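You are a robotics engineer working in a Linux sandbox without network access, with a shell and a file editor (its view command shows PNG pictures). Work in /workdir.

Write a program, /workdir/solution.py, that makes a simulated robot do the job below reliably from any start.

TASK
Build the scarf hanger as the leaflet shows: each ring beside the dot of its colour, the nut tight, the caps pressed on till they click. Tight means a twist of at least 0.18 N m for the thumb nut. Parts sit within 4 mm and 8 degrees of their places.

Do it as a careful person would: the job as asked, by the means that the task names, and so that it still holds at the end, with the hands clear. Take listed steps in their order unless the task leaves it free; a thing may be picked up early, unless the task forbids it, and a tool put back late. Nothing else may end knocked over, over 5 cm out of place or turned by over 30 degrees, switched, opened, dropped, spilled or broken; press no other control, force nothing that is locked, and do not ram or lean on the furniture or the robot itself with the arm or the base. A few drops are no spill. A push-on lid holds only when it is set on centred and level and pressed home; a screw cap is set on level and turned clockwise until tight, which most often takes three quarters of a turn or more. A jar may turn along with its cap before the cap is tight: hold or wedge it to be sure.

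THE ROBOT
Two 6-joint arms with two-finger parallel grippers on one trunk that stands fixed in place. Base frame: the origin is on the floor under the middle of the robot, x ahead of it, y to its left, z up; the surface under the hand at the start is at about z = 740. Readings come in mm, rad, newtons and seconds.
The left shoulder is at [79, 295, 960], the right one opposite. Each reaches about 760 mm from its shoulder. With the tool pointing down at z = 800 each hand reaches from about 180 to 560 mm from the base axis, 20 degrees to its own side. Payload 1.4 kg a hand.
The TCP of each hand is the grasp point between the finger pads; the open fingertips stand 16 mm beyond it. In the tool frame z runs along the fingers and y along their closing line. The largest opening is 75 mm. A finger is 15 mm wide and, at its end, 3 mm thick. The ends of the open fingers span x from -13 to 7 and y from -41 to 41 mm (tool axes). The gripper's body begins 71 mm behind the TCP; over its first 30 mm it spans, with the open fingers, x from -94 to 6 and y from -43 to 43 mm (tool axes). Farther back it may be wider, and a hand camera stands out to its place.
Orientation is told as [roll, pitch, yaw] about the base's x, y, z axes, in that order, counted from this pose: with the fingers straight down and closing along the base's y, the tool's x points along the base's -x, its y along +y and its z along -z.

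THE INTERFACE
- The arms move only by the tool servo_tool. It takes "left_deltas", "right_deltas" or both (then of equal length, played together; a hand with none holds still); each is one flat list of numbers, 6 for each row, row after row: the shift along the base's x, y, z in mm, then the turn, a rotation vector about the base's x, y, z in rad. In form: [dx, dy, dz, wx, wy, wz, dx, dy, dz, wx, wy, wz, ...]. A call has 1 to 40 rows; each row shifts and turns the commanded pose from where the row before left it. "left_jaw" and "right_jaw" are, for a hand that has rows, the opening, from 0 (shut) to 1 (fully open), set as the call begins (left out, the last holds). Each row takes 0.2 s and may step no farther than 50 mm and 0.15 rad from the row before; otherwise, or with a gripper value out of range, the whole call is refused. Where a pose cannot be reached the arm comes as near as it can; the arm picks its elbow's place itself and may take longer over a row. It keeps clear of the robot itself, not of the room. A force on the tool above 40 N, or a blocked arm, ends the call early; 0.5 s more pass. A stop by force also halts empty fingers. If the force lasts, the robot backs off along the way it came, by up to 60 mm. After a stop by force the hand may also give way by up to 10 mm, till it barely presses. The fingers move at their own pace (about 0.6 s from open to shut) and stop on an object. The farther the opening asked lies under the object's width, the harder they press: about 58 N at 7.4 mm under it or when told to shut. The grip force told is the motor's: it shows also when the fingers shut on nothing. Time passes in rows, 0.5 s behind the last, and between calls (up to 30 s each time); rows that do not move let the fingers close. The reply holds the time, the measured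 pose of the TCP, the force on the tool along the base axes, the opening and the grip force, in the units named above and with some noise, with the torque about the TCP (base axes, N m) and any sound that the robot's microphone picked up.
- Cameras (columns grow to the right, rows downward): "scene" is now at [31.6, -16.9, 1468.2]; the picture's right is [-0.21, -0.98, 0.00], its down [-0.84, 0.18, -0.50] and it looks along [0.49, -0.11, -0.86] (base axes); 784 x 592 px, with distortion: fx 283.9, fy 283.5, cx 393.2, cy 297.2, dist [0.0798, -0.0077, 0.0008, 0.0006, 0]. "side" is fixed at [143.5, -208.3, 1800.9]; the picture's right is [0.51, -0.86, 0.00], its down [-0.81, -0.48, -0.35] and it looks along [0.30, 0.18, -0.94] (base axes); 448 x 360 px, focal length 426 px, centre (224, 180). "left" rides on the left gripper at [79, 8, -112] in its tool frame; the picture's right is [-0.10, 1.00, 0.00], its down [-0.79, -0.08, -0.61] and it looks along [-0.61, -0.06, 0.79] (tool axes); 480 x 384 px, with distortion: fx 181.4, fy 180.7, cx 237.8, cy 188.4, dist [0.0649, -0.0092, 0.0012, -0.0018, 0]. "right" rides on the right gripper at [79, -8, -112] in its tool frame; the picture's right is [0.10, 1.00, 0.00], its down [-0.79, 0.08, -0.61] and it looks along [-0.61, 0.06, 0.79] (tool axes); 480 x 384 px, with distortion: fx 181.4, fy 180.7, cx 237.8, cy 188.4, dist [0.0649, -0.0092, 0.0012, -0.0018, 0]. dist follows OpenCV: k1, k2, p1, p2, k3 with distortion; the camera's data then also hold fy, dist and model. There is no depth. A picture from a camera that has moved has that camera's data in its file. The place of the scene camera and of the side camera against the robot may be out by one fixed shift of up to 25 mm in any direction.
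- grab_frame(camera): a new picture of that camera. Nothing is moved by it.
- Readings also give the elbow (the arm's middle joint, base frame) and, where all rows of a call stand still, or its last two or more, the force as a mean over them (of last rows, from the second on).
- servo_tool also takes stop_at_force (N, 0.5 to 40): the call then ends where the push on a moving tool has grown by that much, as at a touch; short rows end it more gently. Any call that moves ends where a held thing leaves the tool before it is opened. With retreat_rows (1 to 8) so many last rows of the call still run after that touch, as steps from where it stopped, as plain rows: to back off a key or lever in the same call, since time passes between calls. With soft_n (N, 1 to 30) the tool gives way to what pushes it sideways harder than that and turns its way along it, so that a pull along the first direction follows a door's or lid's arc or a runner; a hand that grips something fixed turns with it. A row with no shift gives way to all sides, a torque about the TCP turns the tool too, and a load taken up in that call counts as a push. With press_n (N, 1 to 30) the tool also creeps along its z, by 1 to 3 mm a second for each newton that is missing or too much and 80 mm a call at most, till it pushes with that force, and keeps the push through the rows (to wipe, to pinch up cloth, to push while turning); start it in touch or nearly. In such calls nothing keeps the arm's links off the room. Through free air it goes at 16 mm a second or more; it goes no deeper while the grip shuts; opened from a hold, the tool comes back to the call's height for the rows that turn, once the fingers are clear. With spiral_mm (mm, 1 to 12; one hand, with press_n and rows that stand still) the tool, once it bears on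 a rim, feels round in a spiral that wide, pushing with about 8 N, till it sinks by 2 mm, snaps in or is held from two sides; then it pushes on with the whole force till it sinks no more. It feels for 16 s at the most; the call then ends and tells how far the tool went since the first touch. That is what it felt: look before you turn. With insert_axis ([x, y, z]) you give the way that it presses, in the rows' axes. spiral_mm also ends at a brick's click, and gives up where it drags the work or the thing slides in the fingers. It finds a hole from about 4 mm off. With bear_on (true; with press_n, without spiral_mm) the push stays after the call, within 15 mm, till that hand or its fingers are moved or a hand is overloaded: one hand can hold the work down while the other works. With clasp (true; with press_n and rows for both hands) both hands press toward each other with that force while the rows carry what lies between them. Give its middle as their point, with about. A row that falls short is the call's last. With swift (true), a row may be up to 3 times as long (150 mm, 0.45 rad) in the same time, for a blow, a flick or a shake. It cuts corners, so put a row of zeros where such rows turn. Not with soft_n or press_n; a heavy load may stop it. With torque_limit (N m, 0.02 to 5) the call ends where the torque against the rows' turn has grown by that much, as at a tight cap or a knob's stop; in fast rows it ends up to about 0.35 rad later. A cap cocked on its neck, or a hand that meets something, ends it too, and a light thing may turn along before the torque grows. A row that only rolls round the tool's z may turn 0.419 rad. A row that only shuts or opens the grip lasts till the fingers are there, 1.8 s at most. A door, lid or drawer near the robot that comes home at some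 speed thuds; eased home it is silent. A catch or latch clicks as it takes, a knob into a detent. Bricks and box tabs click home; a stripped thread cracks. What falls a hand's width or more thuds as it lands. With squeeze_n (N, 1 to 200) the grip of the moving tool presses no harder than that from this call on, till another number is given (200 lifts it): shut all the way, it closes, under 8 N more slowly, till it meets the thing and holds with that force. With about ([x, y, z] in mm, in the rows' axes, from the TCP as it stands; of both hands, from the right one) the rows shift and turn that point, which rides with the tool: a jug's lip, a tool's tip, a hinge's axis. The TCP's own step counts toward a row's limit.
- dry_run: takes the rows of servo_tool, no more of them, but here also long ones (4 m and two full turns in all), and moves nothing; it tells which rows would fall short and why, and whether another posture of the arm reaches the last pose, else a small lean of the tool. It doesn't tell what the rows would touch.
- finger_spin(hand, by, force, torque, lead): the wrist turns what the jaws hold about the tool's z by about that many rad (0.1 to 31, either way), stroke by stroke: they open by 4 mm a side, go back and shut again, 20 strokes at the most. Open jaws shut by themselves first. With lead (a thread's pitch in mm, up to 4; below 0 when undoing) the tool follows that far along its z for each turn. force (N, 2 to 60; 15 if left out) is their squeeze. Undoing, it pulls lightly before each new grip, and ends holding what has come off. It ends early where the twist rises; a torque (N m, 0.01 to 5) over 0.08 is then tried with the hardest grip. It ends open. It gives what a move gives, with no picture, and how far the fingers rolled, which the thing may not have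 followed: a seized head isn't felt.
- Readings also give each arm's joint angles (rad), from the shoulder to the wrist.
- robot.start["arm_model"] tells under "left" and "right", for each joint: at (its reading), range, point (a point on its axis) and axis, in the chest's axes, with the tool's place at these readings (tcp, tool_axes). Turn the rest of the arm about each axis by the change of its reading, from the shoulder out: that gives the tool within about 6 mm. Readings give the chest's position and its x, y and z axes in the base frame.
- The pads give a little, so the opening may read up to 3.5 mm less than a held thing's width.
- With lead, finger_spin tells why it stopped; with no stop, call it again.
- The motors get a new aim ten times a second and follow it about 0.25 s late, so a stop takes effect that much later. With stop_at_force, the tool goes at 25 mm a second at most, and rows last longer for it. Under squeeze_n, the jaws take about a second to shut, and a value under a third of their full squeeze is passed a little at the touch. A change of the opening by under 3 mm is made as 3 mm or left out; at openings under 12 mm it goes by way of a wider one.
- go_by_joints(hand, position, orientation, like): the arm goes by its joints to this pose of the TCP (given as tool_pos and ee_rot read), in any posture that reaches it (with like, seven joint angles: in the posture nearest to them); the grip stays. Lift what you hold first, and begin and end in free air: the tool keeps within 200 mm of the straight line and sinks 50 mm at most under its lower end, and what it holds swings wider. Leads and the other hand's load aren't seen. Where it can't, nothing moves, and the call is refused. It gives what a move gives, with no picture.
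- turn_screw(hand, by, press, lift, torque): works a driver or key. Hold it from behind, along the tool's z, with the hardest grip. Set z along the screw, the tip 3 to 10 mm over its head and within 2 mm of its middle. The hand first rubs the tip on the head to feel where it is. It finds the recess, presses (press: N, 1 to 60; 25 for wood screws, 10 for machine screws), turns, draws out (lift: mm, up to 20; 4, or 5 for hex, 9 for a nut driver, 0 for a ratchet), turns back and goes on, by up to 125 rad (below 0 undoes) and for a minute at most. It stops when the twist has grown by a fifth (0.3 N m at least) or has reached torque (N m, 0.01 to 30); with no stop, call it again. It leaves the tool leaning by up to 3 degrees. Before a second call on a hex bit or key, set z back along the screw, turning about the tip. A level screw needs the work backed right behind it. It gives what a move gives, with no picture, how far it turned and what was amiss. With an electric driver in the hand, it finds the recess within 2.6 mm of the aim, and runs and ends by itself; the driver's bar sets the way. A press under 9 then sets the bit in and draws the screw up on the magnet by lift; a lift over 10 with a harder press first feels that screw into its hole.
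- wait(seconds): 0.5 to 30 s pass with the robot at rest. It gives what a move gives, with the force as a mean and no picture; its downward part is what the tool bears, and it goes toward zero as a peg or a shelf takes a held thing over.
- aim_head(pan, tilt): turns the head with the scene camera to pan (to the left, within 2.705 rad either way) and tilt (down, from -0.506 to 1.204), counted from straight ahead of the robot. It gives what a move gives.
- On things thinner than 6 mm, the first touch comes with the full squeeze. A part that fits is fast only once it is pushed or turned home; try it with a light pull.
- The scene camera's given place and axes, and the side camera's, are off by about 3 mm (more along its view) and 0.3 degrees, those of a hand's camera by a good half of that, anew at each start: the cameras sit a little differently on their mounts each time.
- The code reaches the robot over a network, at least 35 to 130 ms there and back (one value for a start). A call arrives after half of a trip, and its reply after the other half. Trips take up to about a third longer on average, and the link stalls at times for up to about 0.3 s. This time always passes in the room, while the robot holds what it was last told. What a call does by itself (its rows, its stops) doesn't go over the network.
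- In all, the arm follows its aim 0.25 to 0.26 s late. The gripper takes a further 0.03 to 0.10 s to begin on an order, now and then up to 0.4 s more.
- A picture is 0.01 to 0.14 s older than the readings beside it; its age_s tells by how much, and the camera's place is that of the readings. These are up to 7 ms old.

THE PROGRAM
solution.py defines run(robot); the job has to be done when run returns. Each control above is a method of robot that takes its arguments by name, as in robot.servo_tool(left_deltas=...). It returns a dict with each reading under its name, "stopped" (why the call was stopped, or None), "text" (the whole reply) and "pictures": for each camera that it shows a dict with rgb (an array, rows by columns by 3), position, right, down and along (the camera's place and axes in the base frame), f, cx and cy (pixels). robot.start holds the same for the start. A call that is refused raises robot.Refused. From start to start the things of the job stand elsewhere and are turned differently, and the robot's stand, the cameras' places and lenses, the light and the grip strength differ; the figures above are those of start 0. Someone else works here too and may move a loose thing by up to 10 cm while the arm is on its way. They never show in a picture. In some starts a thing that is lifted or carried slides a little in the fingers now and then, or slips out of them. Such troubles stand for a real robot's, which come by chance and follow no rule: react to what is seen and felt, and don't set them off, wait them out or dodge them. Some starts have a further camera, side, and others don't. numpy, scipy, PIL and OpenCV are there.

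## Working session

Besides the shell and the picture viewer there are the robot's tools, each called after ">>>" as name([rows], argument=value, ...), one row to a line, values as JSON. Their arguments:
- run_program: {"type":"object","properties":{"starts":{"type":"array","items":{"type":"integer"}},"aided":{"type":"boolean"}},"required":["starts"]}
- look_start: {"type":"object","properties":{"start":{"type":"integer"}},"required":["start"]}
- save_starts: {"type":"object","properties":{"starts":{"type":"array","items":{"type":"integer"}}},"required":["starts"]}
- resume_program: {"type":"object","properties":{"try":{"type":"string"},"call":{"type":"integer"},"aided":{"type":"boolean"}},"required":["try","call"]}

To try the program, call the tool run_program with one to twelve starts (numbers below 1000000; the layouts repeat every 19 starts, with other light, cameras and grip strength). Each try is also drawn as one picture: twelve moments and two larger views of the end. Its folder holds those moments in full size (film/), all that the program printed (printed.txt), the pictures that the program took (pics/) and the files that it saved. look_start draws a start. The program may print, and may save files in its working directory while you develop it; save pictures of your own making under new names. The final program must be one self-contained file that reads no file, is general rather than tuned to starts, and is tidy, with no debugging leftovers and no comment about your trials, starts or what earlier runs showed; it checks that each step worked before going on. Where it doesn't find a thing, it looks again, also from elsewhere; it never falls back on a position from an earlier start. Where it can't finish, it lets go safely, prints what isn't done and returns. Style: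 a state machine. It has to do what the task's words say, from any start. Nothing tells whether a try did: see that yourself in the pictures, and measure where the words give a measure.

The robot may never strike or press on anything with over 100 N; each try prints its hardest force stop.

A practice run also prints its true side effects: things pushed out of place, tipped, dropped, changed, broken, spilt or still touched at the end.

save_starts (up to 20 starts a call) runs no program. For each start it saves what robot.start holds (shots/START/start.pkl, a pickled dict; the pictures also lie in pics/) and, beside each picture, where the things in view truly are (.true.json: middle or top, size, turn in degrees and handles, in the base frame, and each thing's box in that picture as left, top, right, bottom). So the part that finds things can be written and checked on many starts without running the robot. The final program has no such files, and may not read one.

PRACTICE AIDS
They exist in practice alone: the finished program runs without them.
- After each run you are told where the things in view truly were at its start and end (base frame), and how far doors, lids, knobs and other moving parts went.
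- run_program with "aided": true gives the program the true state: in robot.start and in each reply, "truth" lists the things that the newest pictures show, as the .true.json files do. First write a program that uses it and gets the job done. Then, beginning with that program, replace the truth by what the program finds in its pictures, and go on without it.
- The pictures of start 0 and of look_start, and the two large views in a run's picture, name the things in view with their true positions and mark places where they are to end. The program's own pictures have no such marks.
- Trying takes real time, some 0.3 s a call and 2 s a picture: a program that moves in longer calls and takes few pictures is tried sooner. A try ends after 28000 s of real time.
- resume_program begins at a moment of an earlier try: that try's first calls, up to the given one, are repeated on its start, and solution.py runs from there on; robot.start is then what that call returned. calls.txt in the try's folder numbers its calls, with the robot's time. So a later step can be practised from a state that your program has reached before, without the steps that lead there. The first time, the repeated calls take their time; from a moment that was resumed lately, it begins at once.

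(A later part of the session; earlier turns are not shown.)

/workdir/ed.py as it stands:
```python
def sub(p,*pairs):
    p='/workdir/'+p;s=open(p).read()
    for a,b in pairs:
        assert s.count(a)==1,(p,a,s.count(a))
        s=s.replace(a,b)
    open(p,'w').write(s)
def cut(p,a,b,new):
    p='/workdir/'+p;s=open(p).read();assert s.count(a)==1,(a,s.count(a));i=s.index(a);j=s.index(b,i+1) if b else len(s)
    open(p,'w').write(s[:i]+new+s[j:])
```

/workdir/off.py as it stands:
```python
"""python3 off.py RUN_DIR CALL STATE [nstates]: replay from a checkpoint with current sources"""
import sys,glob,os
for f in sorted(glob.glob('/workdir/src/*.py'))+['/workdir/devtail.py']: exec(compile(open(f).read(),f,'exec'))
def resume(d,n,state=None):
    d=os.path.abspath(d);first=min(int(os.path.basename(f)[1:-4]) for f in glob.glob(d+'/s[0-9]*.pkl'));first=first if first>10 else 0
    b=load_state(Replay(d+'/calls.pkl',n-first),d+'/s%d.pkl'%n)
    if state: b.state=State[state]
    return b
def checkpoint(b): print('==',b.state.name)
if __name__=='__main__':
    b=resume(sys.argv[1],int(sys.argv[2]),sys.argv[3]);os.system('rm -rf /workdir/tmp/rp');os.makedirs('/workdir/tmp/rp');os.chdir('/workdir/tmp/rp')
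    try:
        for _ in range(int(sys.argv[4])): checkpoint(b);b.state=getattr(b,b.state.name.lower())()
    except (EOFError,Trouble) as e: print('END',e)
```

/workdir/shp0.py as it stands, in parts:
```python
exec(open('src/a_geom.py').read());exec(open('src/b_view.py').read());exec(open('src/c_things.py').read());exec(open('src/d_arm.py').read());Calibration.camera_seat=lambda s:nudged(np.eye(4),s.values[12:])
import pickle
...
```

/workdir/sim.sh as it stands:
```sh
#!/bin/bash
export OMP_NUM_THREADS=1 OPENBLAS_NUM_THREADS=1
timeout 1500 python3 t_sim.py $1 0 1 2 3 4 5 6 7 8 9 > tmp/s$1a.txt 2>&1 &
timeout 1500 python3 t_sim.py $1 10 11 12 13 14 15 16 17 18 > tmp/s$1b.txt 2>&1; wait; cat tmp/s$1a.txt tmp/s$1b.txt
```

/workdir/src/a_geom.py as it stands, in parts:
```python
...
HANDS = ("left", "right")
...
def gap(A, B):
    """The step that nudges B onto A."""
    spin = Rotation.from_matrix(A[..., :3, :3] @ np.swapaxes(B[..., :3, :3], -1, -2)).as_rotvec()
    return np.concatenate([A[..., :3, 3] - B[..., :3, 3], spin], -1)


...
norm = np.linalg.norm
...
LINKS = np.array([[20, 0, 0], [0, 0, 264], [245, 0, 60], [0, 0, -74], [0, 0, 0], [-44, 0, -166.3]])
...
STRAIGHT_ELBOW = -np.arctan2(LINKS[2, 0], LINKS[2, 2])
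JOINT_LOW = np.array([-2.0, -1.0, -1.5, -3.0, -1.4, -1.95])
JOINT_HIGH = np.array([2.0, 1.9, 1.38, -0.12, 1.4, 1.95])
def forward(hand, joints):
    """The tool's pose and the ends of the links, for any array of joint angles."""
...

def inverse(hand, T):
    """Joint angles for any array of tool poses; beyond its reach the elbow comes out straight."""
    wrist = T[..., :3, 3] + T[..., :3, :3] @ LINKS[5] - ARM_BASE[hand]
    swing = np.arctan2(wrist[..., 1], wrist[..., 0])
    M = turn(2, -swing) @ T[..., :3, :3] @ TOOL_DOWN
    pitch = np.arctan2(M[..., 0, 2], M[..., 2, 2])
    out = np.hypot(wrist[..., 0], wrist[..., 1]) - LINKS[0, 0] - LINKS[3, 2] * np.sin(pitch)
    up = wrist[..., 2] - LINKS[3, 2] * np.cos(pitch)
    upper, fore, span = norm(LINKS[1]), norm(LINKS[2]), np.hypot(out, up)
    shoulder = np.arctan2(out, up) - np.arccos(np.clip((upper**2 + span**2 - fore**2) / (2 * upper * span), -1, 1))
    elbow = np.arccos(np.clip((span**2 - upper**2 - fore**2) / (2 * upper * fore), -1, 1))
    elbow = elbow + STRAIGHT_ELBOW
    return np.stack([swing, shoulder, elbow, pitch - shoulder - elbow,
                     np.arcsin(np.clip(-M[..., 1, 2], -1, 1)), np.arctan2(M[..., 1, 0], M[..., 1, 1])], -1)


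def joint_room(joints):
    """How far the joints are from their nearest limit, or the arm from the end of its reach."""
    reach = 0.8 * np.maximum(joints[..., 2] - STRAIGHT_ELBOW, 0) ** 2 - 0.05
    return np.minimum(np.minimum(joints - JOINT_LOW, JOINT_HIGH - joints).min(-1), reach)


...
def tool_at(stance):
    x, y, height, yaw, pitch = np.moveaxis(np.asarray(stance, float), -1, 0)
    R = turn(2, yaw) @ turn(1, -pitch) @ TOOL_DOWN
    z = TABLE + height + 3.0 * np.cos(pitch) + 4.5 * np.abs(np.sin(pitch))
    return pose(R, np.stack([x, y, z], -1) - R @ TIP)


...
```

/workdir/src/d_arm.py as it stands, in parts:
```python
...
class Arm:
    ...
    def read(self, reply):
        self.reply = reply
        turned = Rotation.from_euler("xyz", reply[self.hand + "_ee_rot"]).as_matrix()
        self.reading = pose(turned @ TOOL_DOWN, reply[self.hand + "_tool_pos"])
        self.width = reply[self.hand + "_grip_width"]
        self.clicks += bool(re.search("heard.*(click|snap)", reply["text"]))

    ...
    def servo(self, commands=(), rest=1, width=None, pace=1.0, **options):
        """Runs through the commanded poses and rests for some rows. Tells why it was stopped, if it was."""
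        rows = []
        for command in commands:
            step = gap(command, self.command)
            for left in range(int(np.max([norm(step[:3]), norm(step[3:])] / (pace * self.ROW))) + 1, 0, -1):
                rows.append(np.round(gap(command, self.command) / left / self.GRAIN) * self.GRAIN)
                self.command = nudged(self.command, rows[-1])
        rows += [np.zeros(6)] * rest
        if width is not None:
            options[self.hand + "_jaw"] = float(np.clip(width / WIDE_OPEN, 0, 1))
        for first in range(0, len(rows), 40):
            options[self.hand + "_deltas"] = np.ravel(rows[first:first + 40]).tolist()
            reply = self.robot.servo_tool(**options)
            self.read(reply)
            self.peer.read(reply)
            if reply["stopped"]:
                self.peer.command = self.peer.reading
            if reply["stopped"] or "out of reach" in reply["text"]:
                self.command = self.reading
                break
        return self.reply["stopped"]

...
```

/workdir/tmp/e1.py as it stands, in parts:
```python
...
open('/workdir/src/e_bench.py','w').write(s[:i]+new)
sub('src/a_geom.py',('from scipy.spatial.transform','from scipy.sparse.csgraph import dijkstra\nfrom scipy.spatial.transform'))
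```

```bash
cd /workdir; python3 - <<'E'
from ed import sub
sub('src/a_geom.py',
('''def inverse(hand, T):
    """Joint angles for any array of tool poses; beyond its reach the elbow comes out straight."""''',
'''def inverse(hand, T, least_bend=0.0):
    """Joint angles for any array of tool poses; beyond its reach the elbow keeps the least bend."""'''),
('''    upper, fore, span = norm(LINKS[1]), norm(LINKS[2]), np.hypot(out, up)
''','''    upper, fore = norm(LINKS[1]), norm(LINKS[2])
    span = np.minimum(np.hypot(out, up), np.sqrt(upper**2 + fore**2 + 2 * upper * fore * np.cos(least_bend)))
'''),
('''    """How far the joints are from their nearest limit, or the arm from the end of its reach."""
    reach = 0.8 * np.maximum(joints[..., 2] - STRAIGHT_ELBOW, 0) ** 2 - 0.05
''','''    """How far the joints are from their nearest limit, or the arm from the end of its reach."""
    reach = 0.8 * ((joints[..., 2] - STRAIGHT_ELBOW) ** 2 - LEAST_BEND ** 2) - 0.03
'''),
('JOINT_LOW =','LEAST_BEND = 0.35  # A straighter arm lies far from where it is read.\nJOINT_LOW ='))
sub('src/d_arm.py',
('''        for command in commands:
            step = gap''','''        for command in commands:
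            command = forward(self.hand, inverse(self.hand, command, LEAST_BEND))[0]
            step = gap'''))
E
cat > t68.py <<'E'
exec(open('/workdir/off.py').read().split("if __name__")[0])
rng=np.random.default_rng(0)
S=rng.uniform((150,-550,0,-3.1,-.7),(700,550,220,3.1,.9),(20000,5));T=tool_at(S)
for h in HANDS:
    q=inverse(h,T);e=norm(gap(forward(h,inverse(h,T,LEAST_BEND))[0],T)*[1,1,1,100,100,100],axis=-1)
    ok=joint_room(q)>-.03;print(ok.mean(),e[ok].max(),e[(q[:,2]-STRAIGHT_ELBOW>.35)].max())
E
python3 t68.py; ./sim.sh 0 | cut -c1-190
```

```text
0.2483 7.061099756751869e-13 1.1360850690420808e-12
0.2517 5.824955494861655e-13 9.328795511657603e-13
0/0 [-20,0,2]0 hl0R16 dl32R0 tl40R0(r 3.8 40) pR8 or24R0 gR0 bR0 pR0 cL0 cL0 cL0 cl0R0 cl0R0 | hops 19 worst 16 26s
0/1 pr0 gr0 [-60,-70,1]0 hL8 dl32L0 tL0(r 3.8 40) pR0 oR0 gR0 bR0 pr0R0 cL0 cL0 cL0 cL0 cl0R0 | hops 18 worst 8 22s
0/2 cl0 tl0 hl0R0 dl40R0 tL0(l 3.8 40) pR0 or32L0 gL8 br0L0 pr0L8 cL0 cL0 cL0 cL0 cL0 | hops 20 worst 8 23s
0/3 [-40,0,-23]0 hl0R0 dl32R0 tL16(r 3.8 40) [-40,0,2]0 pR0 or32R0 gR8 br24L8 pr24L0 cl0R0 cl0R0 cL16 cL0 cL0 | hops 20 worst 16 36s
0/4 hl24L0 dl32L0 tL0(l 3.9 40) [40,35,1]0 pr0l0L0 or0R8 gR8 br0R8 pR0 cL0 cL0 cL0 cL0 cL0 | hops 19 worst 8 23s
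0/5 [10,-35,-19]0 hl24R8 dl32R0 tl0R0(r 3.8 40) pr0L0 or40R0 gR0 bR0 pR0 cL0 cL0 cl0R0 cl0R0 cl0R0 | hops 21 worst 8 31s
0/6 gr0 [-40,-70,0]0 hl24R16 dl0R0 tl24R0(r 1.2 40) pr40R8 br0 or47tR0 gR0 bR0 pR0 cl0R16 cl0R0 cl0R0 cl0R0 cl32R0 | hops 25 worst 16 77s
0/7 [30,0,7]0 hl24L8 dl24L0 tl24L0(l 3.8 40) pr16L0 or24R0 gR0 bR0 pr0R0 cL0 cL0 cL0 cL0 cL0 | hops 19 worst 8 16s
0/8 dl32 [-20,-35,-2]0 hl0R0 dL0 tL0(r 3.8 40) pR0 or24R8 gr0R8 br0L8 pr0L8 cl0R0 cl0R0 cL0 cL0 cL0 | hops 21 worst 8 32s
0/9 cl0 gr0 [-60,0,1]0 hl0R8 dl32R0 tL0(r 3.8 40) pR16 or32R0 gR0 bR0 pR0 cL0 cL0 cL0 cl0R0 cl0R16 | hops 20 worst 16 21s
0/10 [-30,0,-9]0 hl0L0 dL0 tl47R0(r 3.8 40) gr0 [30,-35,2]0 pR0 or32R0 gr0R0 br0R0 pR8 cL0 cL0 cL0 cL0 cl0R0 | hops 20 worst 8 22s
0/11 hl32R8 dl0R0 tl24R0(r 3.8 40) pr0R0 or40L0 gR0 bR0 pR8 cL0 cL0 cl0R0 cl0R0 cl0R0 | hops 21 worst 8 23s
0/12 [-20,0,21]0 hl0R0 dl40R0 tl24R0(r 3.8 40) [-20,0,7]0 pr24R0 or40R0 gR8 bR8 pr0L8 cl0R0 cl0R0 cl0R0 cl0R0 cL0 | hops 23 worst 8 52s
0/13 gr0 [0,-70,4]0 hl0R16 dl32R0 tl0R0(r 1.5 40) pr40R0 or32R0 gR0 bR0 pR8 cL0 cL0 cL16 cl40R0 cl40R0 | hops 21 worst 16 38s
0/14 gr0 [-30,-70,0]0 hl0R8 dL16 tL16(r 3.8 40) [20,0,1]0 pR0 or16R0 gR0 bR0 pR0 cL0 cL0 cL0 cl0R0 cl8R0 | hops 18 worst 16 22s
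0/15 cl0 pr0 [80,-70,-1]0 hl0R0 dl47L0 tL0(r 3.8 40) pR0 oR8 gR8 br0L16 pr0L16 cl0R0 cl0R0 cL16 cL0 cL0 | hops 21 worst 16 42s
0/16 [-20,0,0]0 hl0R8 dl24R0 tL16(r 3.8 40) pR8 or32R0 gR0 bR0 pR0 cL0 cL0 cL0 cl8R8 cl8R8 | hops 18 worst 16 15s
0/17 cl0 dl0 [40,0,-2]0 hl16R0 dL0 tl24R0(l 3.8 40) pR0 or24R0 gr0R0 bR16 pr0L0 cl0R0 cl0R0 cL0 cL8 cl24L0 | hops 23 worst 16 35s
0/18 [-20,-35,-13]0 hl0R0 dl40R0 tl16R0(r 3.8 40) pr47R16 or32R8 gR8 bR8 pr0R16 cl0R0 cl0R0 cl0R0 cl0R0 cl0R0 | hops 24 worst 16 51s
```

```bash
cd /workdir; grep -l "held thing left" runs/*/printed.txt | while read f; do echo "## $f"; n=$(grep -n "held thing left" $f | head -1 | cut -d: -f1); head -$n $f | grep -E "^HOP" | tail -1 | cut -c1-150; head -$n $f | grep -E "^==" | tail -1; sed -n "${n}p" $f | cut -c1-80; tail -n +$n $f | grep -E "^HOP" | head -1 | cut -c1-150; done; grep -c "has slid" runs/03[0-3]*/printed.txt | grep -v ":0"
```

```text
## runs/013_start4/printed.txt
HOP thumb nut left [ 0.    0.   -0.31 28.  ] 0.4188790204786391 [317.95  -4.13 760.  ] True 2.3707783222198486
<run_path>.Trouble: the left arm was stopped: stopped in row 6 (left hand): the 
## runs/029_start41/printed.txt
HOP thumb nut left [ 0.    0.    1.57 28.  ] 0.00 [589.82 237.18] [457.05  10.25] True 1.10
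== 257 TIGHTEN 544s real 463
  TEXT 295 stopped in row 3 (left hand): the held thing left the tool; the comma
HOP pink ring right [ 12.95 -65.93   0.52   6.  ] 0.00 [ 609.57 -476.29] [ 407.46 -196.32] False 2.26
## runs/029_start54/printed.txt
HOP thumb nut left [ 0.    0.    0.94 28.  ] 0.00 [550.74 235.33] [449.04 -56.49] True 1.04
== 215 MOUNT 388s real 369
  TEXT 216 stopped in row 11 (left hand): the held thing left the tool; the comm
HOP thumb nut left [ 0.    0.    4.29 28.  ] 0.00 [485.64 120.97] [449.1  -56.46] True 1.04
## runs/030_start60/printed.txt
HOP blue ring right [-25.02 -50.2   -4.45   6.  ] 0.00 [ 493.56 -490.26] [420.44 -29.05] False 1.92
== 624 RECOVER 1312s real 988
  TEXT 626 stopped in row 5 (right hand): the held thing left the tool; the comm
## runs/031_start78/printed.txt
HOP thumb nut left [ 0.    0.   -1.57 28.  ] 0.00 [425.45 311.74] [347.63  79.5 ] True 1.00
== 228 PICK 450s real 457
  TEXT 242 stopped in row 5 (left hand): the held thing left the tool; the comma
HOP thumb nut left [ 0.    0.   -1.57 28.  ] 0.00 [425.5  311.01] [347.66  79.47] True 1.00
## runs/032_start95/printed.txt
HOP thumb nut left [ 0.    0.   -0.31 28.  ] 40.00 [655.33 223.44] [353.8   44.29] False 3.52
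== 217 LAY 427s real 349
  TEXT 218 stopped in row 15 (left hand): the held thing left the tool; the comm
HOP thumb nut left [ 0.   0.   0.1 28. ] 0.00 [527.77 238.65] [343.14   4.61] False 2.00
## runs/033_start122/printed.txt
HOP orange ring right [ 22.43 -30.55   2.09   6.  ] 32.00 [ 616.47 -364.52] [ 365.08 -135.05] False 3.25
== 517 LAY 952s real 796
  TEXT 518 stopped in row 14 (right hand): the held thing left the tool; the com
HOP orange ring right [-25.02 -50.2   -4.45   6.  ] 16.00 [ 545.05 -273.86] [ 354.84 -172.88] False 2.51
runs/030_start57/printed.txt:6
runs/030_start59/printed.txt:2
runs/030_start63/printed.txt:1
runs/030_start68/printed.txt:1
runs/030_start75/printed.txt:1
runs/031_start76/printed.txt:1
runs/031_start79/printed.txt:1
runs/031_start85/printed.txt:1
runs/032_start101/printed.txt:1
runs/032_start98/printed.txt:1
runs/033_start110/printed.txt:1
runs/033_start114/printed.txt:1
runs/033_start120/printed.txt:1
```

```bash
cd /workdir; cat src/c_things.py
```

```text
# ---------------------------------------------------------------- the things

# The bar's frame: x along it, y toward the hook. A part's frame stands under its hole.
BAR_TOP, TAB_FOOT, PEG_TOP, STUD_TOP = 11.0, 7.4, 19.1, 30.6
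PEG_XS, PEG_Y, STUD_Y = (-156.0, -78.0, 0.0, 78.0, 156.0), -25.05, 17.6
DOT_SHIFT, DOT_Y, DOT_RADIUS = 19.5, -24.35, 7.3
RING_MIDDLE, RING_OUT, RING_IN = np.array([0.0, -43.5]), 28.9, 23.6
BOW_MIDDLE, BOW_OUT, BOW_IN = np.array([0.0, 68.0]), 28.6, 20.8
NECK_MIDDLE = np.array([11.8, 46.0])
DISC_TOP = 9.0
LEAFLET_WIDTH, LEAFLET_HEIGHT, LEAFLET_DEPTH, LEAFLET_LEAN = 420.0, 305.0, 115.0, 0.227
TABLE_SIZE = np.array([395.0, 934.0])

DARKER, LIGHTER = -np.ones(3) / 3, np.ones(3) / 3
# A hue is log(red / green) and log(blue / green), against the table.
COLOURS = {"pink": (0.36, 0.21), "orange": (0.43, -0.51), "green": (-0.42, -0.35), "blue": (-0.33, 0.47),
           "purple": (0.25, 0.58)}
WOOD, BROWN, BRASS = (0.12, -0.21), (0.35, -0.24), (0.19, -0.87)


def tint_of(hue, ground=(0, 0)):
    """The weights that are blind to a hue in light and shade alike, and fall with the ground's colour."""
    tint = np.linalg.pinv(np.exp([[hue[0], 0, hue[1]], [ground[0], 0, ground[1]]])) @ [0, -1]
    return tint / norm(tint)


def disc_points(centre, radius, count=16):
    return arc(centre, radius, count, mark(0))[:, :2]


def box_points(x0, x1, y0, y1):
    return np.array([[x0, y0], [x1, y0], [x1, y1], [x0, y1]], float)


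class Kind:
    """What is known of a kind of thing: its rim, the marks on it, the convex pieces that it covers,
    and its colour as (hue, how much lighter than its surroundings)."""

    def __init__(self, name, height, rim, marks, pieces, hue=None, light=0.0, is_round=False):
        self.name, self.height, self.rim, self.pieces = name, height, np.vstack(rim), pieces
        self.outline = np.vstack([self.rim] + marks)
        self.hue, self.light, self.is_round = hue, light, is_round
        self.middle = np.r_[(self.rim[:, :2].min(0) + self.rim[:, :2].max(0)) / 2, 0]


def hole(radius, z):
    return arc((0, 0), radius, 24, mark(z), hollow=True)


def make_ring(colour):
    rim = [arc(RING_MIDDLE, RING_OUT, 44, (0, 11, 3.5, 1.2), span=(120, 420)),
           arc(RING_MIDDLE, RING_IN, 36, (9, 11, 2.3, 2.3), span=(120, 420), hollow=True),
           line((9.2, -13), (9.2, 9), 8, mark(11)), line((8, 10.1), (-8, 10.1), 6, mark(11)),
           line((-9.2, 9), (-9.2, -13), 8, mark(11))]
    pieces = [disc_points(RING_MIDDLE, RING_OUT), box_points(-9, 9, -16, 10)]
    return Kind(colour + " ring", 11.0, rim, [hole(3.2, 11)], pieces, COLOURS[colour])


def make_hook():
    wall, tab = (0, 11, 2.8, 1.5), (TAB_FOOT, 11, 0, 0)
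    rim = [arc(BOW_MIDDLE, BOW_OUT, 44, wall, DARKER, (-25, 185)),
           arc(BOW_MIDDLE, BOW_IN, 32, wall, DARKER, (-25, 185), hollow=True),
           line((8.9, 38.1), (19.9, 48.1), 6, wall, DARKER), line((14.7, 53.9), (3.7, 43.9), 6, wall, DARKER),
           line((9, -9), (9, 27), 12, tab), line((-8, -10.2), (8, -10.2), 6, tab), line((-9, 27), (-9, -9), 12, tab)]
    pieces = [disc_points(BOW_MIDDLE, BOW_OUT), box_points(-9, 9, -10, 44)]
    return Kind("hook", 11.0, rim, [hole(3.2, 11)], pieces, light=-0.7)


def make_bar():
    top, wood = mark(BAR_TOP), (0.5, 0.3, -0.1)
    stretches = ((-190, -168), (-144, -90), (-66, -12), (12, 66), (90, 144), (168, 190))
    rim = [line((a, -37.5), (b, -37.5), (b - a) // 6, top, wood) for a, b in stretches]
    rim += [line((200, -29), (200, -14), 5, top, wood), line((-200, -14), (-200, -29), 5, top, wood),
            line((188, -2.4), (37, 34.6), 24, top, wood), line((-37, 34.6), (-188, -2.4), 24, top, wood),
            line((21, 37.5), (12, 37.5), 2, top, wood), line((-12, 37.5), (-21, 37.5), 2, top, wood)]
    marks = []
    for x, mouth, end in [(x, -37.5, -13.75) for x in PEG_XS] + [(0, 37.5, 5.0)]:
        s = np.sign(end - mouth)
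        marks += [line((x - 9.7 * s, mouth + 2 * s), (x - 9.7 * s, end - 2 * s), 5, top, LIGHTER),
                  line((x - 7.7 * s, end), (x + 7.7 * s, end), 4, top, LIGHTER),
                  line((x + 9.7 * s, end - 2 * s), (x + 9.7 * s, mouth + 2 * s), 5, top, LIGHTER)]
    body = np.array([[-200, -37.5], [200, -37.5], [200, -5.4], [25, 37.5], [-25, 37.5], [-200, -5.4]])
    return Kind("bar", BAR_TOP, rim, marks, [body], WOOD)


def make_leaflet_face():
    w, h = LEAFLET_WIDTH / 2, LEAFLET_HEIGHT
    return np.vstack([line((-w, 0), (w, 0), 30, mark(0), LIGHTER), line((w, 0), (w, h), 16, mark(0), LIGHTER),
                      line((w, h), (-w, h), 16, mark(0), LIGHTER), line((-w, h), (-w, 0), 16, mark(0), LIGHTER)])


BAR, HOOK = make_bar(), make_hook()
RINGS = {colour: make_ring(colour) for colour in COLOURS}
DISC = Kind("clamp disc", DISC_TOP, [arc((0, 0), 18.0, 40, (0, DISC_TOP, 1.7, 3.0))], [hole(3.1, DISC_TOP)],
            [disc_points((0, 0), 18)], BROWN, is_round=True)
NUT = Kind("thumb nut", 12.6, [arc((0, 0), 13.5, 40, (2.1, 12.6, 1.6, 0.1))],
           [arc((0, 0), 13.5, 40, mark(12.6)), hole(2.8, 12.6)], [disc_points((0, 0), 14)], BRASS, is_round=True)
CAP = Kind("cap", 13.5, [arc((0, 0), 8.6, 32, (10.0, 13.5, 0.4, 4.5))], [arc((0, 0), 8.4, 32, (0, 13.5, 0.6, 4.5))],
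           [disc_points((0, 0), 8.6)], light=0.3, is_round=True)
LEAFLET_FACE = make_leaflet_face()
LEAFLET_UPRIGHT = pose(turn(0, np.pi / 2 - LEAFLET_LEAN), (0, 0, 0))


def hide_thing(view, kind, T, margin=3):
    for piece in kind.pieces:
        view.hide(carry(T, np.vstack([np.c_[piece, np.full(len(piece), z)] for z in (0, kind.height)])), margin)


def dotted_bar(colours):
    """The bar's outline with its coloured dots."""
    dots = [arc((x + DOT_SHIFT, DOT_Y), DOT_RADIUS, 20, mark(BAR_TOP), tint_of(COLOURS[colour], WOOD))
            for x, colour in zip(PEG_XS, colours)]
    return np.vstack([BAR.outline, *dots])


# ---------------------------------------------------------------- finding things

def log_colours(rgb):
    """Hue as log(red / green) and log(blue / green), and log lightness."""
    r, g, b = np.moveaxis(np.log(np.maximum(rgb, 0) + 0.03), -1, 0)
    return np.stack([r - g, b - g], -1), np.log(np.maximum(rgb.mean(-1), 0) + 0.03)


def hue_likeness(hues, wanted):
    ratio = (hues[..., 0] + 1j * hues[..., 1]) / complex(*wanted)
    return np.clip(np.abs(ratio) / 0.7, 0, 1) * np.exp(-(np.angle(ratio) / 0.4) ** 2)


class TopView:
    """A part of the table, as a view shows it, redrawn from straight above."""
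    STEP = 2.0

    def __init__(self, view, low, high, height=8.0):
        self.low = np.array(low, float)
        x, y = (np.arange(a, b, self.STEP) for a, b in zip(low, high))
        self.places = np.stack(np.meshgrid(x, y, [TABLE + height], indexing="ij"), -1)[:, :, 0]
        pixels = view.project(self.places).astype(np.float32)
        self.valid = view.shows(pixels, border=1)
        smooth = cv2.GaussianBlur(view.rgb, (0, 0), 0.6)
        self.hues, self.light = log_colours(cv2.remap(smooth, pixels[..., 0], pixels[..., 1], cv2.INTER_LINEAR))
        levels = np.clip(np.where(self.valid, self.light, 0) * 60 + 128, 0, 255).astype(np.uint8)
        self.contrast = self.light - (cv2.medianBlur(levels, 25) - 128.0) / 60

    def shows(self, place, radius=14):
        cells = np.round((disc_points(place, radius) - self.low) / self.STEP).astype(int)
        return bool((cells >= 0).all() and (cells < self.valid.shape).all() and self.valid[tuple(cells.T)].all())

    def likeness(self, kind):
        if kind.hue is None:
            grey = np.exp(-(norm(self.hues - (-0.04, 0.06), axis=-1) / 0.2) ** 4)
            like = np.clip(self.contrast / kind.light, 0, 1) * grey
        else:
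            like = hue_likeness(self.hues, kind.hue)
        return np.where(self.valid, like, np.nan)

    def scores(self, kind, like, places, yaw):
        """How much of the kind's colour lies inside its rim, less how much lies outside, at each place."""
        rim = kind.rim[::3]
        probes = np.array([rim[:, :2] - 2.8 * rim[:, 2:4], rim[:, :2] + 6.0 * rim[:, 2:4]]) @ turn(2, yaw)[:2, :2].T
        cells = np.round((places[:, None, None] + probes - self.low) / self.STEP).astype(int) + 1
        like = np.pad(like, 1, constant_values=np.nan)
        values = like[cells[..., 0].clip(0, like.shape[0] - 1), cells[..., 1].clip(0, like.shape[1] - 1)]
        shown = np.maximum(np.isfinite(values).sum(-1), [0.75 * len(rim), 1])
        return (np.nansum(values, -1) / shown) @ [1, -1]

    def score(self, kind, T):
        near = T[:2, 3] + np.r_[disc_points((0, 0), 2, 6), [(0, 0)]]
        return self.scores(kind, self.likeness(kind), near, yaw_of(T)).max()

    def matches(self, kind, count=1):
        """The level poses at which the kind's rim fits best, with their scores."""
        like = self.likeness(kind)
        distance = cv2.distanceTransform((~(like > 0.3)).astype(np.uint8), cv2.DIST_L2, 3)
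        seeds = distance < np.where(self.valid, 3, 8 if kind.is_round else 25) / self.STEP
        stride = 1 + int(np.sqrt(seeds.sum() / (6000 if kind.is_round else 1500)))
        seeds = self.low + np.argwhere(seeds[::stride, ::stride]) * stride * self.STEP
        yaws = np.zeros(1) if kind.is_round else np.radians(np.arange(0, 360, 5))
        scores = np.stack([self.scores(kind, like, seeds, yaw) for yaw in yaws], -1)
        found = []
        while len(found) < count and scores.size and scores.max() > 0:
            i, k = np.unravel_index(scores.argmax(), scores.shape)
            found.append((scores[i, k], flat(*seeds[i], yaws[k])))
            scores[norm(seeds - seeds[i], axis=1) < (50 if kind is BAR else 15)] = 0
        return found


def seek_bar(view, outline, expected, spread):
    """Fits the bar where it may lie too far from the expected pose for its edges to lead there."""
    like = hue_likeness(log_colours(cv2.GaussianBlur(view.rgb, (0, 0), 1.0))[0], BAR.hue)
    dots = np.vstack([arc((x + DOT_SHIFT, DOT_Y), DOT_RADIUS, 4, mark(BAR_TOP), hollow=True) for x in PEG_XS])
    rim, chance = np.vstack([BAR.rim[::2], dots]), np.random.default_rng(0)
    steps = chance.normal(size=(4000, 6))
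    for width in (14, 11, 8, 6, 5, 4, 3):
        poses, sides = nudged(expected, steps * spread), []
        for side in (-width, np.where(np.arange(len(rim)) < len(rim) - len(dots), width, 4)[:, None]):
            pixels = view.project(carry(poses, np.c_[rim[:, :2] + side * rim[:, 2:4], rim[:, 5]]))
            shown = view.shows(pixels)
            u, v = np.moveaxis(np.round(pixels).astype(int) * shown[..., None], -1, 0)
            sides.append((like[v, u] * shown).sum(1) / (shown.sum(1) + 3))
        best = steps[np.argsort(sides[1] - sides[0] + 0.002 * (steps ** 2).sum(1))[:60]]
        steps = np.r_[best, chance.multivariate_normal(best.mean(0), 1.6 * np.cov(best.T), 1500)]
    begin = nudged(expected, best[:10].mean(0) * spread)
    fits = [Fit(view, outline, expected, 2 * spread, (5, 4, 3, 2.5, 1.5, 1.5), begin @ flat(x, 0, 0, 0))
            for x in (0, -8, 8, -16, 16)]
    return max(fits, key=lambda fit: fit.count)


def lying_spread(kind, shift=10.0, height=1.0, tilt=0.005):
    return np.array([shift, shift, height, tilt, tilt, 1e-3 if kind.is_round else shift / 40])


def find_leaflet(view, low, high):
    """The pose of the middle of the leaflet's foot, with y pointing behind it."""
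    light = log_colours(cv2.GaussianBlur(view.rgb, (0, 0), 1.0))[1]
    rim = LEAFLET_FACE[::2]
    probes = [carry(LEAFLET_UPRIGHT, np.c_[rim[:, :2] + k * rim[:, 2:4], np.zeros(len(rim))]) for k in (-6, 7)]
    x, y, yaw = np.meshgrid(np.arange(low[0], high[0], 8), np.arange(low[1], high[1], 8),
                            np.radians(np.arange(-116, -63, 2)))
    poses = flat(x.ravel(), y.ravel(), yaw.ravel())
    scores = []
    for some in np.array_split(poses, 20):
        inside, outside = (np.round(view.project(carry(some, p))).astype(int) for p in probes)
        inside, outside = (light[p[..., 1].clip(0, light.shape[0] - 1), p[..., 0].clip(0, light.shape[1] - 1)]
                           for p in (inside, outside))
        scores.append((np.clip(inside - outside, -0.25, 0.25) + np.clip(inside, -0.5, 0.3)).mean(1))
    best = poses[np.concatenate(scores).argmax()]
    fit = Fit(view, LEAFLET_FACE, best @ LEAFLET_UPRIGHT, [20, 20, 2, 0.02, 0.02, 0.1])
    return levelled(fit.pose @ inv(LEAFLET_UPRIGHT)) if fit.share > 0.4 else None


def find_table(view, bar):
    """The corners of the table's top: the rectangle of its size round the bar that has most of its colour."""
    top = TopView(view, bar[:2, 3] - (380, 750), bar[:2, 3] + (200, 750), height=0)
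    x, y = top.places[:, 0, 0], top.places[0, :, 1]
    colours = np.dstack([top.hues / 0.1, top.light / 0.6])

    def foreign(strips):
        return np.minimum(norm(np.median(strips, 0), axis=-1) ** 2, 1)

    beside_bar = np.abs(np.abs(y - bar[1, 3]) - 280) < 80
    front = x[np.argmax(np.cumsum(foreign(colours[x < bar[0, 3]].swapaxes(0, 1)[beside_bar]) - 0.7))]
    across = foreign(colours[(x > front + 15) & (x < front + 200)])
    right = y[np.argmin(np.convolve(across, np.ones(int(TABLE_SIZE[1] / top.STEP)), "valid"))]
    return np.array([front, right]), (front, right) + TABLE_SIZE


def read_dots(view, bar):
    """The colour of the dot beside each peg."""
    hues = []
    for x in PEG_XS:
        patch = np.c_[disc_points((x + DOT_SHIFT, DOT_Y), 2.5), np.full(16, BAR_TOP)]
        hues.append(np.median(log_colours(view.colours(view.project(carry(bar, patch))))[0], 0))
    likeness = np.array([hue_likeness(np.array(hues), hue) for hue in COLOURS.values()]).T
    pegs, colours = linear_sum_assignment(likeness, maximize=True)
    return [list(COLOURS)[k] for k in colours] if np.sum(likeness[pegs, colours] > 0.15) >= 4 else None
```

```bash
cd /workdir; cat src/b_view.py; sed -n '30,108p' src/a_geom.py
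```

```text
# ---------------------------------------------------------------- pictures

class View:
    """A picture with its lens and the best known pose of its camera."""

    def __init__(self, picture):
        self.rgb = np.asarray(picture["rgb"], np.float32)
        u, _, v = np.linalg.svd(np.array([picture["right"], picture["down"], picture["along"]], float).T)
        self.pose = pose(u @ v, picture["position"])
        self.focal = np.array([picture["f"], picture.get("fy", picture["f"])])
        self.centre = np.array([picture["cx"], picture["cy"]])
        self.dist = np.array(picture.get("dist", np.zeros(5)), float)
        self.hidden = np.zeros(self.rgb.shape[:2], np.uint8)

    def within(self, frame):
        """The same view in another frame."""
        view = copy.copy(self)
        view.pose = inv(frame) @ self.pose
        return view

    def project(self, points):
        c = (np.asarray(points, float) - self.pose[:3, 3]) @ self.pose[:3, :3]
        depth = np.maximum(c[..., 2], np.maximum(0.45 * np.hypot(c[..., 0], c[..., 1]), 1e-6))
        x, y = c[..., 0] / depth, c[..., 1] / depth
        k1, k2, p1, p2 = self.dist[:4]
        r = x * x + y * y
        g = 1 + k1 * r + k2 * r * r
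        bent = [x * g + 2 * p1 * x * y + p2 * (r + 2 * x * x), y * g + p1 * (r + 2 * y * y) + 2 * p2 * x * y]
        return np.stack(bent, -1) * self.focal + self.centre

    def shows(self, pixels, border=3):
        """Which pixels lie in the picture and are not hidden."""
        rows, cols = self.hidden.shape
        u, v = np.round(pixels[..., 0]).astype(int), np.round(pixels[..., 1]).astype(int)
        inside = (u >= border) & (u < cols - border) & (v >= border) & (v < rows - border)
        return inside & (self.hidden[v.clip(0, rows - 1), u.clip(0, cols - 1)] == 0)

    def hide(self, points, margin=2):
        """Marks what lies behind the convex hull of these points."""
        sight = points - self.pose[:3, 3]
        points = points[sight @ self.pose[:3, 2] > 0.2 * norm(sight, axis=1)]
        if len(points):
            hull = cv2.convexHull(np.round(self.project(points)).astype(np.int32))
            cv2.fillConvexPoly(self.hidden, hull, 1)
            cv2.polylines(self.hidden, [hull], True, 1, 2 * margin + 1)

    def balance(self, table_points):
        """Scales the colours so that the bare table at these points comes out as (1, 1, 1), and gives
        overexposed wood its hue back."""
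        pixels = self.project(table_points)
        pixels = pixels[self.shows(pixels)]
        colours = 1 + (self.colours(pixels) if len(pixels) > 30 else self.rgb[self.hidden == 0][::17])
        usual = np.median(colours, 0)
        for _ in range(3):
            apart = np.abs(np.log(colours / usual)).max(1)
            usual = np.median(colours[apart <= max(0.25, np.quantile(apart, 0.2))], 0)
        raw, self.rgb = self.rgb, self.rgb / usual.astype(np.float32)
        r, g, b = np.moveaxis(self.rgb, -1, 0)
        np.maximum(g, b / np.exp(WOOD[1]), out=g, where=(raw[..., 1] > 248) & (raw[..., 2] < 230))
        np.maximum(r, g * np.exp(WOOD[0]), out=r, where=(raw[..., 0] > 248) & (b < 0.92 * g))

    def colours(self, pixels):
        at = [pixels[..., 1], pixels[..., 0]]
        return np.stack([map_coordinates(self.rgb[..., k], at, order=1, mode="nearest") for k in range(3)], -1)


# An outline has one row for each sample of an edge: its place (x, y), its outward normal (2), the
# wall that stands on it (foot z, top z, rounding at the foot, rounding at the top) and the tint (3)
# that grows from the outside to the inside, or ANY_TINT where any change of colour will do.
ANY_TINT = np.zeros(3)


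def contrast(change, tints):
    """How much a change of colour, from the outside to the inside, looks like an edge."""
    return np.where(np.any(tints, -1), (change * tints).sum(-1), 0.6 * norm(change, axis=-1))


def line(a, b, count, wall, tint=ANY_TINT):
    """Samples along a straight edge that has the thing on its left."""
    a, b = np.array(a, float), np.array(b, float)
    along = (b - a) / norm(b - a)
    places = a + (b - a) * ((np.arange(count) + 0.5) / count)[:, None]
    return np.c_[places, np.tile(np.r_[along[1], -along[0], wall, tint], (count, 1))]


def arc(centre, radius, count, wall, tint=ANY_TINT, span=(0, 360), hollow=False):
    """Samples along a round edge; a hollow one has the thing on its outside."""
    angles = np.radians(span[0] + (span[1] - span[0]) * (np.arange(count) + 0.5) / count)
    out = np.c_[np.cos(angles), np.sin(angles)]
    return np.c_[centre + radius * out, -out if hollow else out, np.tile(np.r_[wall, tint], (count, 1))]


def mark(z):
    """The wall of a flat mark or of a sharp rim."""
    return z, z, 0, 0


def silhouette(outline, T, eye):
    """The points of an outline that bound the thing as seen from eye, and their outward normals."""
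    local_eye = carry(inv(T), [eye])[0]
    out = np.c_[outline[:, 2:4], np.zeros(len(outline))]
    foot, top, foot_round, top_round = outline[:, 4:8].T
    points = np.c_[outline[:, :2], top]
    normals = np.cross(np.cross(UP, out), local_eye - points)
    normals /= norm(normals, axis=1, keepdims=True)
    far = normals[:, 2] > 0
    points[:, 2] = np.where(far, top - top_round, foot + foot_round)
    points += np.where(far, top_round, foot_round)[:, None] * (normals - out)
    return carry(T, points), normals @ T[:3, :3].T


def find_edges(view, points, normals, tints, reach):
    """Seeks each edge within reach pixels across its expected place. Gives which were in view, how far
    off each was found, how strong it was, and the pixels that it shifts for each mm of the point."""
    pixels = view.project(points)
    slopes = np.stack([view.project(points + 0.1 * axis) - pixels for axis in np.eye(3)], -1) / 0.1
    along = np.einsum("nij,nj->ni", slopes, np.cross(normals, points - view.pose[:3, 3]))
    along /= norm(along, axis=1, keepdims=True) + 1e-9
    across = along[:, ::-1] * [1, -1]
    across *= np.sign(np.einsum("ni,nij,nj->n", across, slopes, normals))[:, None]
    half = 2 if reach < 4 else 4
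    steps = 0.5 * np.arange(-int(2 * reach) - half - 1, int(2 * reach) + half + 2)
    grid = pixels[:, None, None] + across[:, None, None] * steps[:, None, None]
    grid = grid + along[:, None, None] * np.array([[-0.9], [0], [0.9]])
    profile = cv2.GaussianBlur(view.colours(grid).mean(2), (5, 1), 1.0, borderType=cv2.BORDER_REPLICATE)
    drop, steps = contrast(profile[:, :-2 * half] - profile[:, 2 * half:], tints[:, None]), steps[half:-half]
    best = np.argmax(drop[:, 1:-1] * np.exp(-0.5 * (steps[1:-1] / reach) ** 2), 1) + 1
    before, peak, after = (drop[np.arange(len(best)), best + k] for k in (-1, 0, 1))
    offsets = steps[best] + 0.25 * np.clip((before - after) / np.minimum(before - 2 * peak + after, -1e-9), -2, 2)
    strength = np.where((peak >= before) & (peak >= after), peak, 0)
    return view.shows(pixels), offsets, strength, np.einsum("ni,nij->nj", across, slopes)


class Fit:
    """An outline fitted to the edges in a picture, from an expected pose with the given spread.

    The seventh unknown is the swelling of the outline by blur, in pixels."""
    EDGE_NOISE, SWELL, FAINT = 0.35, 0.25, 0.03

    def __init__(self, view, outline, expected, spread, reaches=(6, 4, 2.5, 1.5, 1.5), begin=None):
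        self.pose, self.swell = expected if begin is None else begin, 0.0
        prior = np.diag(np.r_[spread, self.SWELL] ** -2.0)
        for reach in reaches:
            points, normals = silhouette(outline, self.pose, view.pose[:3, 3])
            self.seen, offsets, strength, slopes = find_edges(view, points, normals, outline[:, 8:], reach)
            found = self.seen & (strength > self.FAINT)
            J = np.c_[slopes, np.cross(points - self.pose[:3, 3], slopes), np.ones(len(points))]
            pull = prior @ np.r_[gap(expected, self.pose), 0]
            noise, step = max(self.EDGE_NOISE, reach / 5), np.r_[np.zeros(6), self.swell]
            for scale in (3, 1.5, 1, 1, 1):
                weights = found / ((scale * noise) ** 2 + (offsets - J @ step) ** 2)
                self.information = (J.T * weights) @ J
                step = np.linalg.solve(self.information + prior, J.T @ (weights * offsets) + pull)
            self.pose, self.swell = nudged(self.pose, step), step[6]
        self.misses = offsets - J @ step
        self.agree = found & (np.abs(self.misses) < 0.8)
        self.count = int(self.agree.sum())
        self.share = self.count / max(self.seen.sum(), 1)
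        surprise = np.sum((gap(self.pose, expected) / spread) ** 2) / 2
        self.score = np.minimum(strength[self.agree] / 0.2, 1).sum() - surprise


def best_fit(view, outline, expected, spread, tries=6):
    """The best of the fits that begin at the likeliest of many poses, as edges lead only from near by."""
    eye = view.pose[:3, 3]
    points, normals = silhouette(outline, expected, eye)
    across = 1.7 * normals * norm(points - eye, axis=1, keepdims=True) / view.focal[0]
    steps = 1.3 * np.random.default_rng(0).normal(size=(200000 // len(outline), 6))
    moves = nudged(expected, steps * spread) @ inv(expected)
    smooth, sides = cv2.GaussianBlur(view.rgb, (0, 0), 0.7), []
    for side in (-1, 1):
        pixels = view.project(carry(moves, points + side * across))
        u, v = np.moveaxis(np.round(pixels).astype(int) * view.shows(pixels)[..., None], -1, 0)
        sides.append(np.where(u[..., None] > 0, smooth[v, u], np.nan))
    edges = np.clip(contrast(sides[0] - sides[1], outline[:, 8:]) / 0.2, -0.3, 1)
    scores = np.nansum(edges, 1) - (steps ** 2).sum(1) / 2
    begins = [expected, *(moves[np.argsort(-scores)[:3 * tries:3]] @ expected)]
    return max((Fit(view, outline, expected, spread, (3, 2, 1.5, 1.5), begin) for begin in begins),
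               key=lambda fit: fit.score)
    """A step went wrong in a way that another attempt may mend."""


# ---------------------------------------------------------------- geometry

def turn(axis, angle):
    """Rotation matrices about axis 0, 1 or 2."""
    angle = np.asarray(angle, float)
    i, j = (axis + 1) % 3, (axis + 2) % 3
    R = np.zeros(angle.shape + (3, 3))
    R[..., axis, axis] = 1
    R[..., i, i] = R[..., j, j] = np.cos(angle)
    R[..., j, i] = np.sin(angle)
    R[..., i, j] = -np.sin(angle)
    return R


def pose(R, p):
    p = np.asarray(p, float)
    T = np.zeros(np.broadcast_shapes(R.shape[:-2], p.shape[:-1]) + (4, 4))
    T[..., :3, :3], T[..., :3, 3], T[..., 3, 3] = R, p, 1
    return T


def flat(x, y, yaw=0.0, z=TABLE):
    """The pose of a thing that lies level."""
    return pose(turn(2, yaw), np.stack(np.broadcast_arrays(x, y, z), -1))


def yaw_of(T):
    return np.arctan2(T[..., 1, 0], T[..., 0, 0])


def levelled(T, z=TABLE):
    return flat(T[0, 3], T[1, 3], yaw_of(T), z)


def grounded(T, eye, z=TABLE):
    """The level pose at height z that looks from eye most like T."""
    sight = T[:3, 3] - eye
    return flat(*(eye + sight * (z - eye[2]) / sight[2])[:2], yaw_of(T), z)


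def raised(T, height):
    T = T.copy()
    T[..., 2, 3] += height
    return T


def carry(T, points):
    """Points of T's frame in the outer frame."""
    return np.asarray(points, float) @ np.swapaxes(T[..., :3, :3], -1, -2) + T[..., None, :3, 3]


def nudged(T, step):
    """T shifted by step[:3] and turned about its own origin by step[3:], in the outer frame's axes."""
    step = np.asarray(step, float)
    return pose(Rotation.from_rotvec(step[..., 3:6]).as_matrix() @ T[..., :3, :3], T[..., :3, 3] + step[..., :3])


def gap(A, B):
    """The step that nudges B onto A."""
    spin = Rotation.from_matrix(A[..., :3, :3] @ np.swapaxes(B[..., :3, :3], -1, -2)).as_rotvec()
    return np.concatenate([A[..., :3, 3] - B[..., :3, 3], spin], -1)


def wrapped(angle):
    return (angle + np.pi) % (2 * np.pi) - np.pi


def sweep(first, last):
    """The angles after the first, up to the last, in steps that one row can turn."""
    return np.linspace(first, last, int(abs(last - first) / 0.12) + 2)[1:]


inv = np.linalg.inv
norm = np.linalg.norm
```

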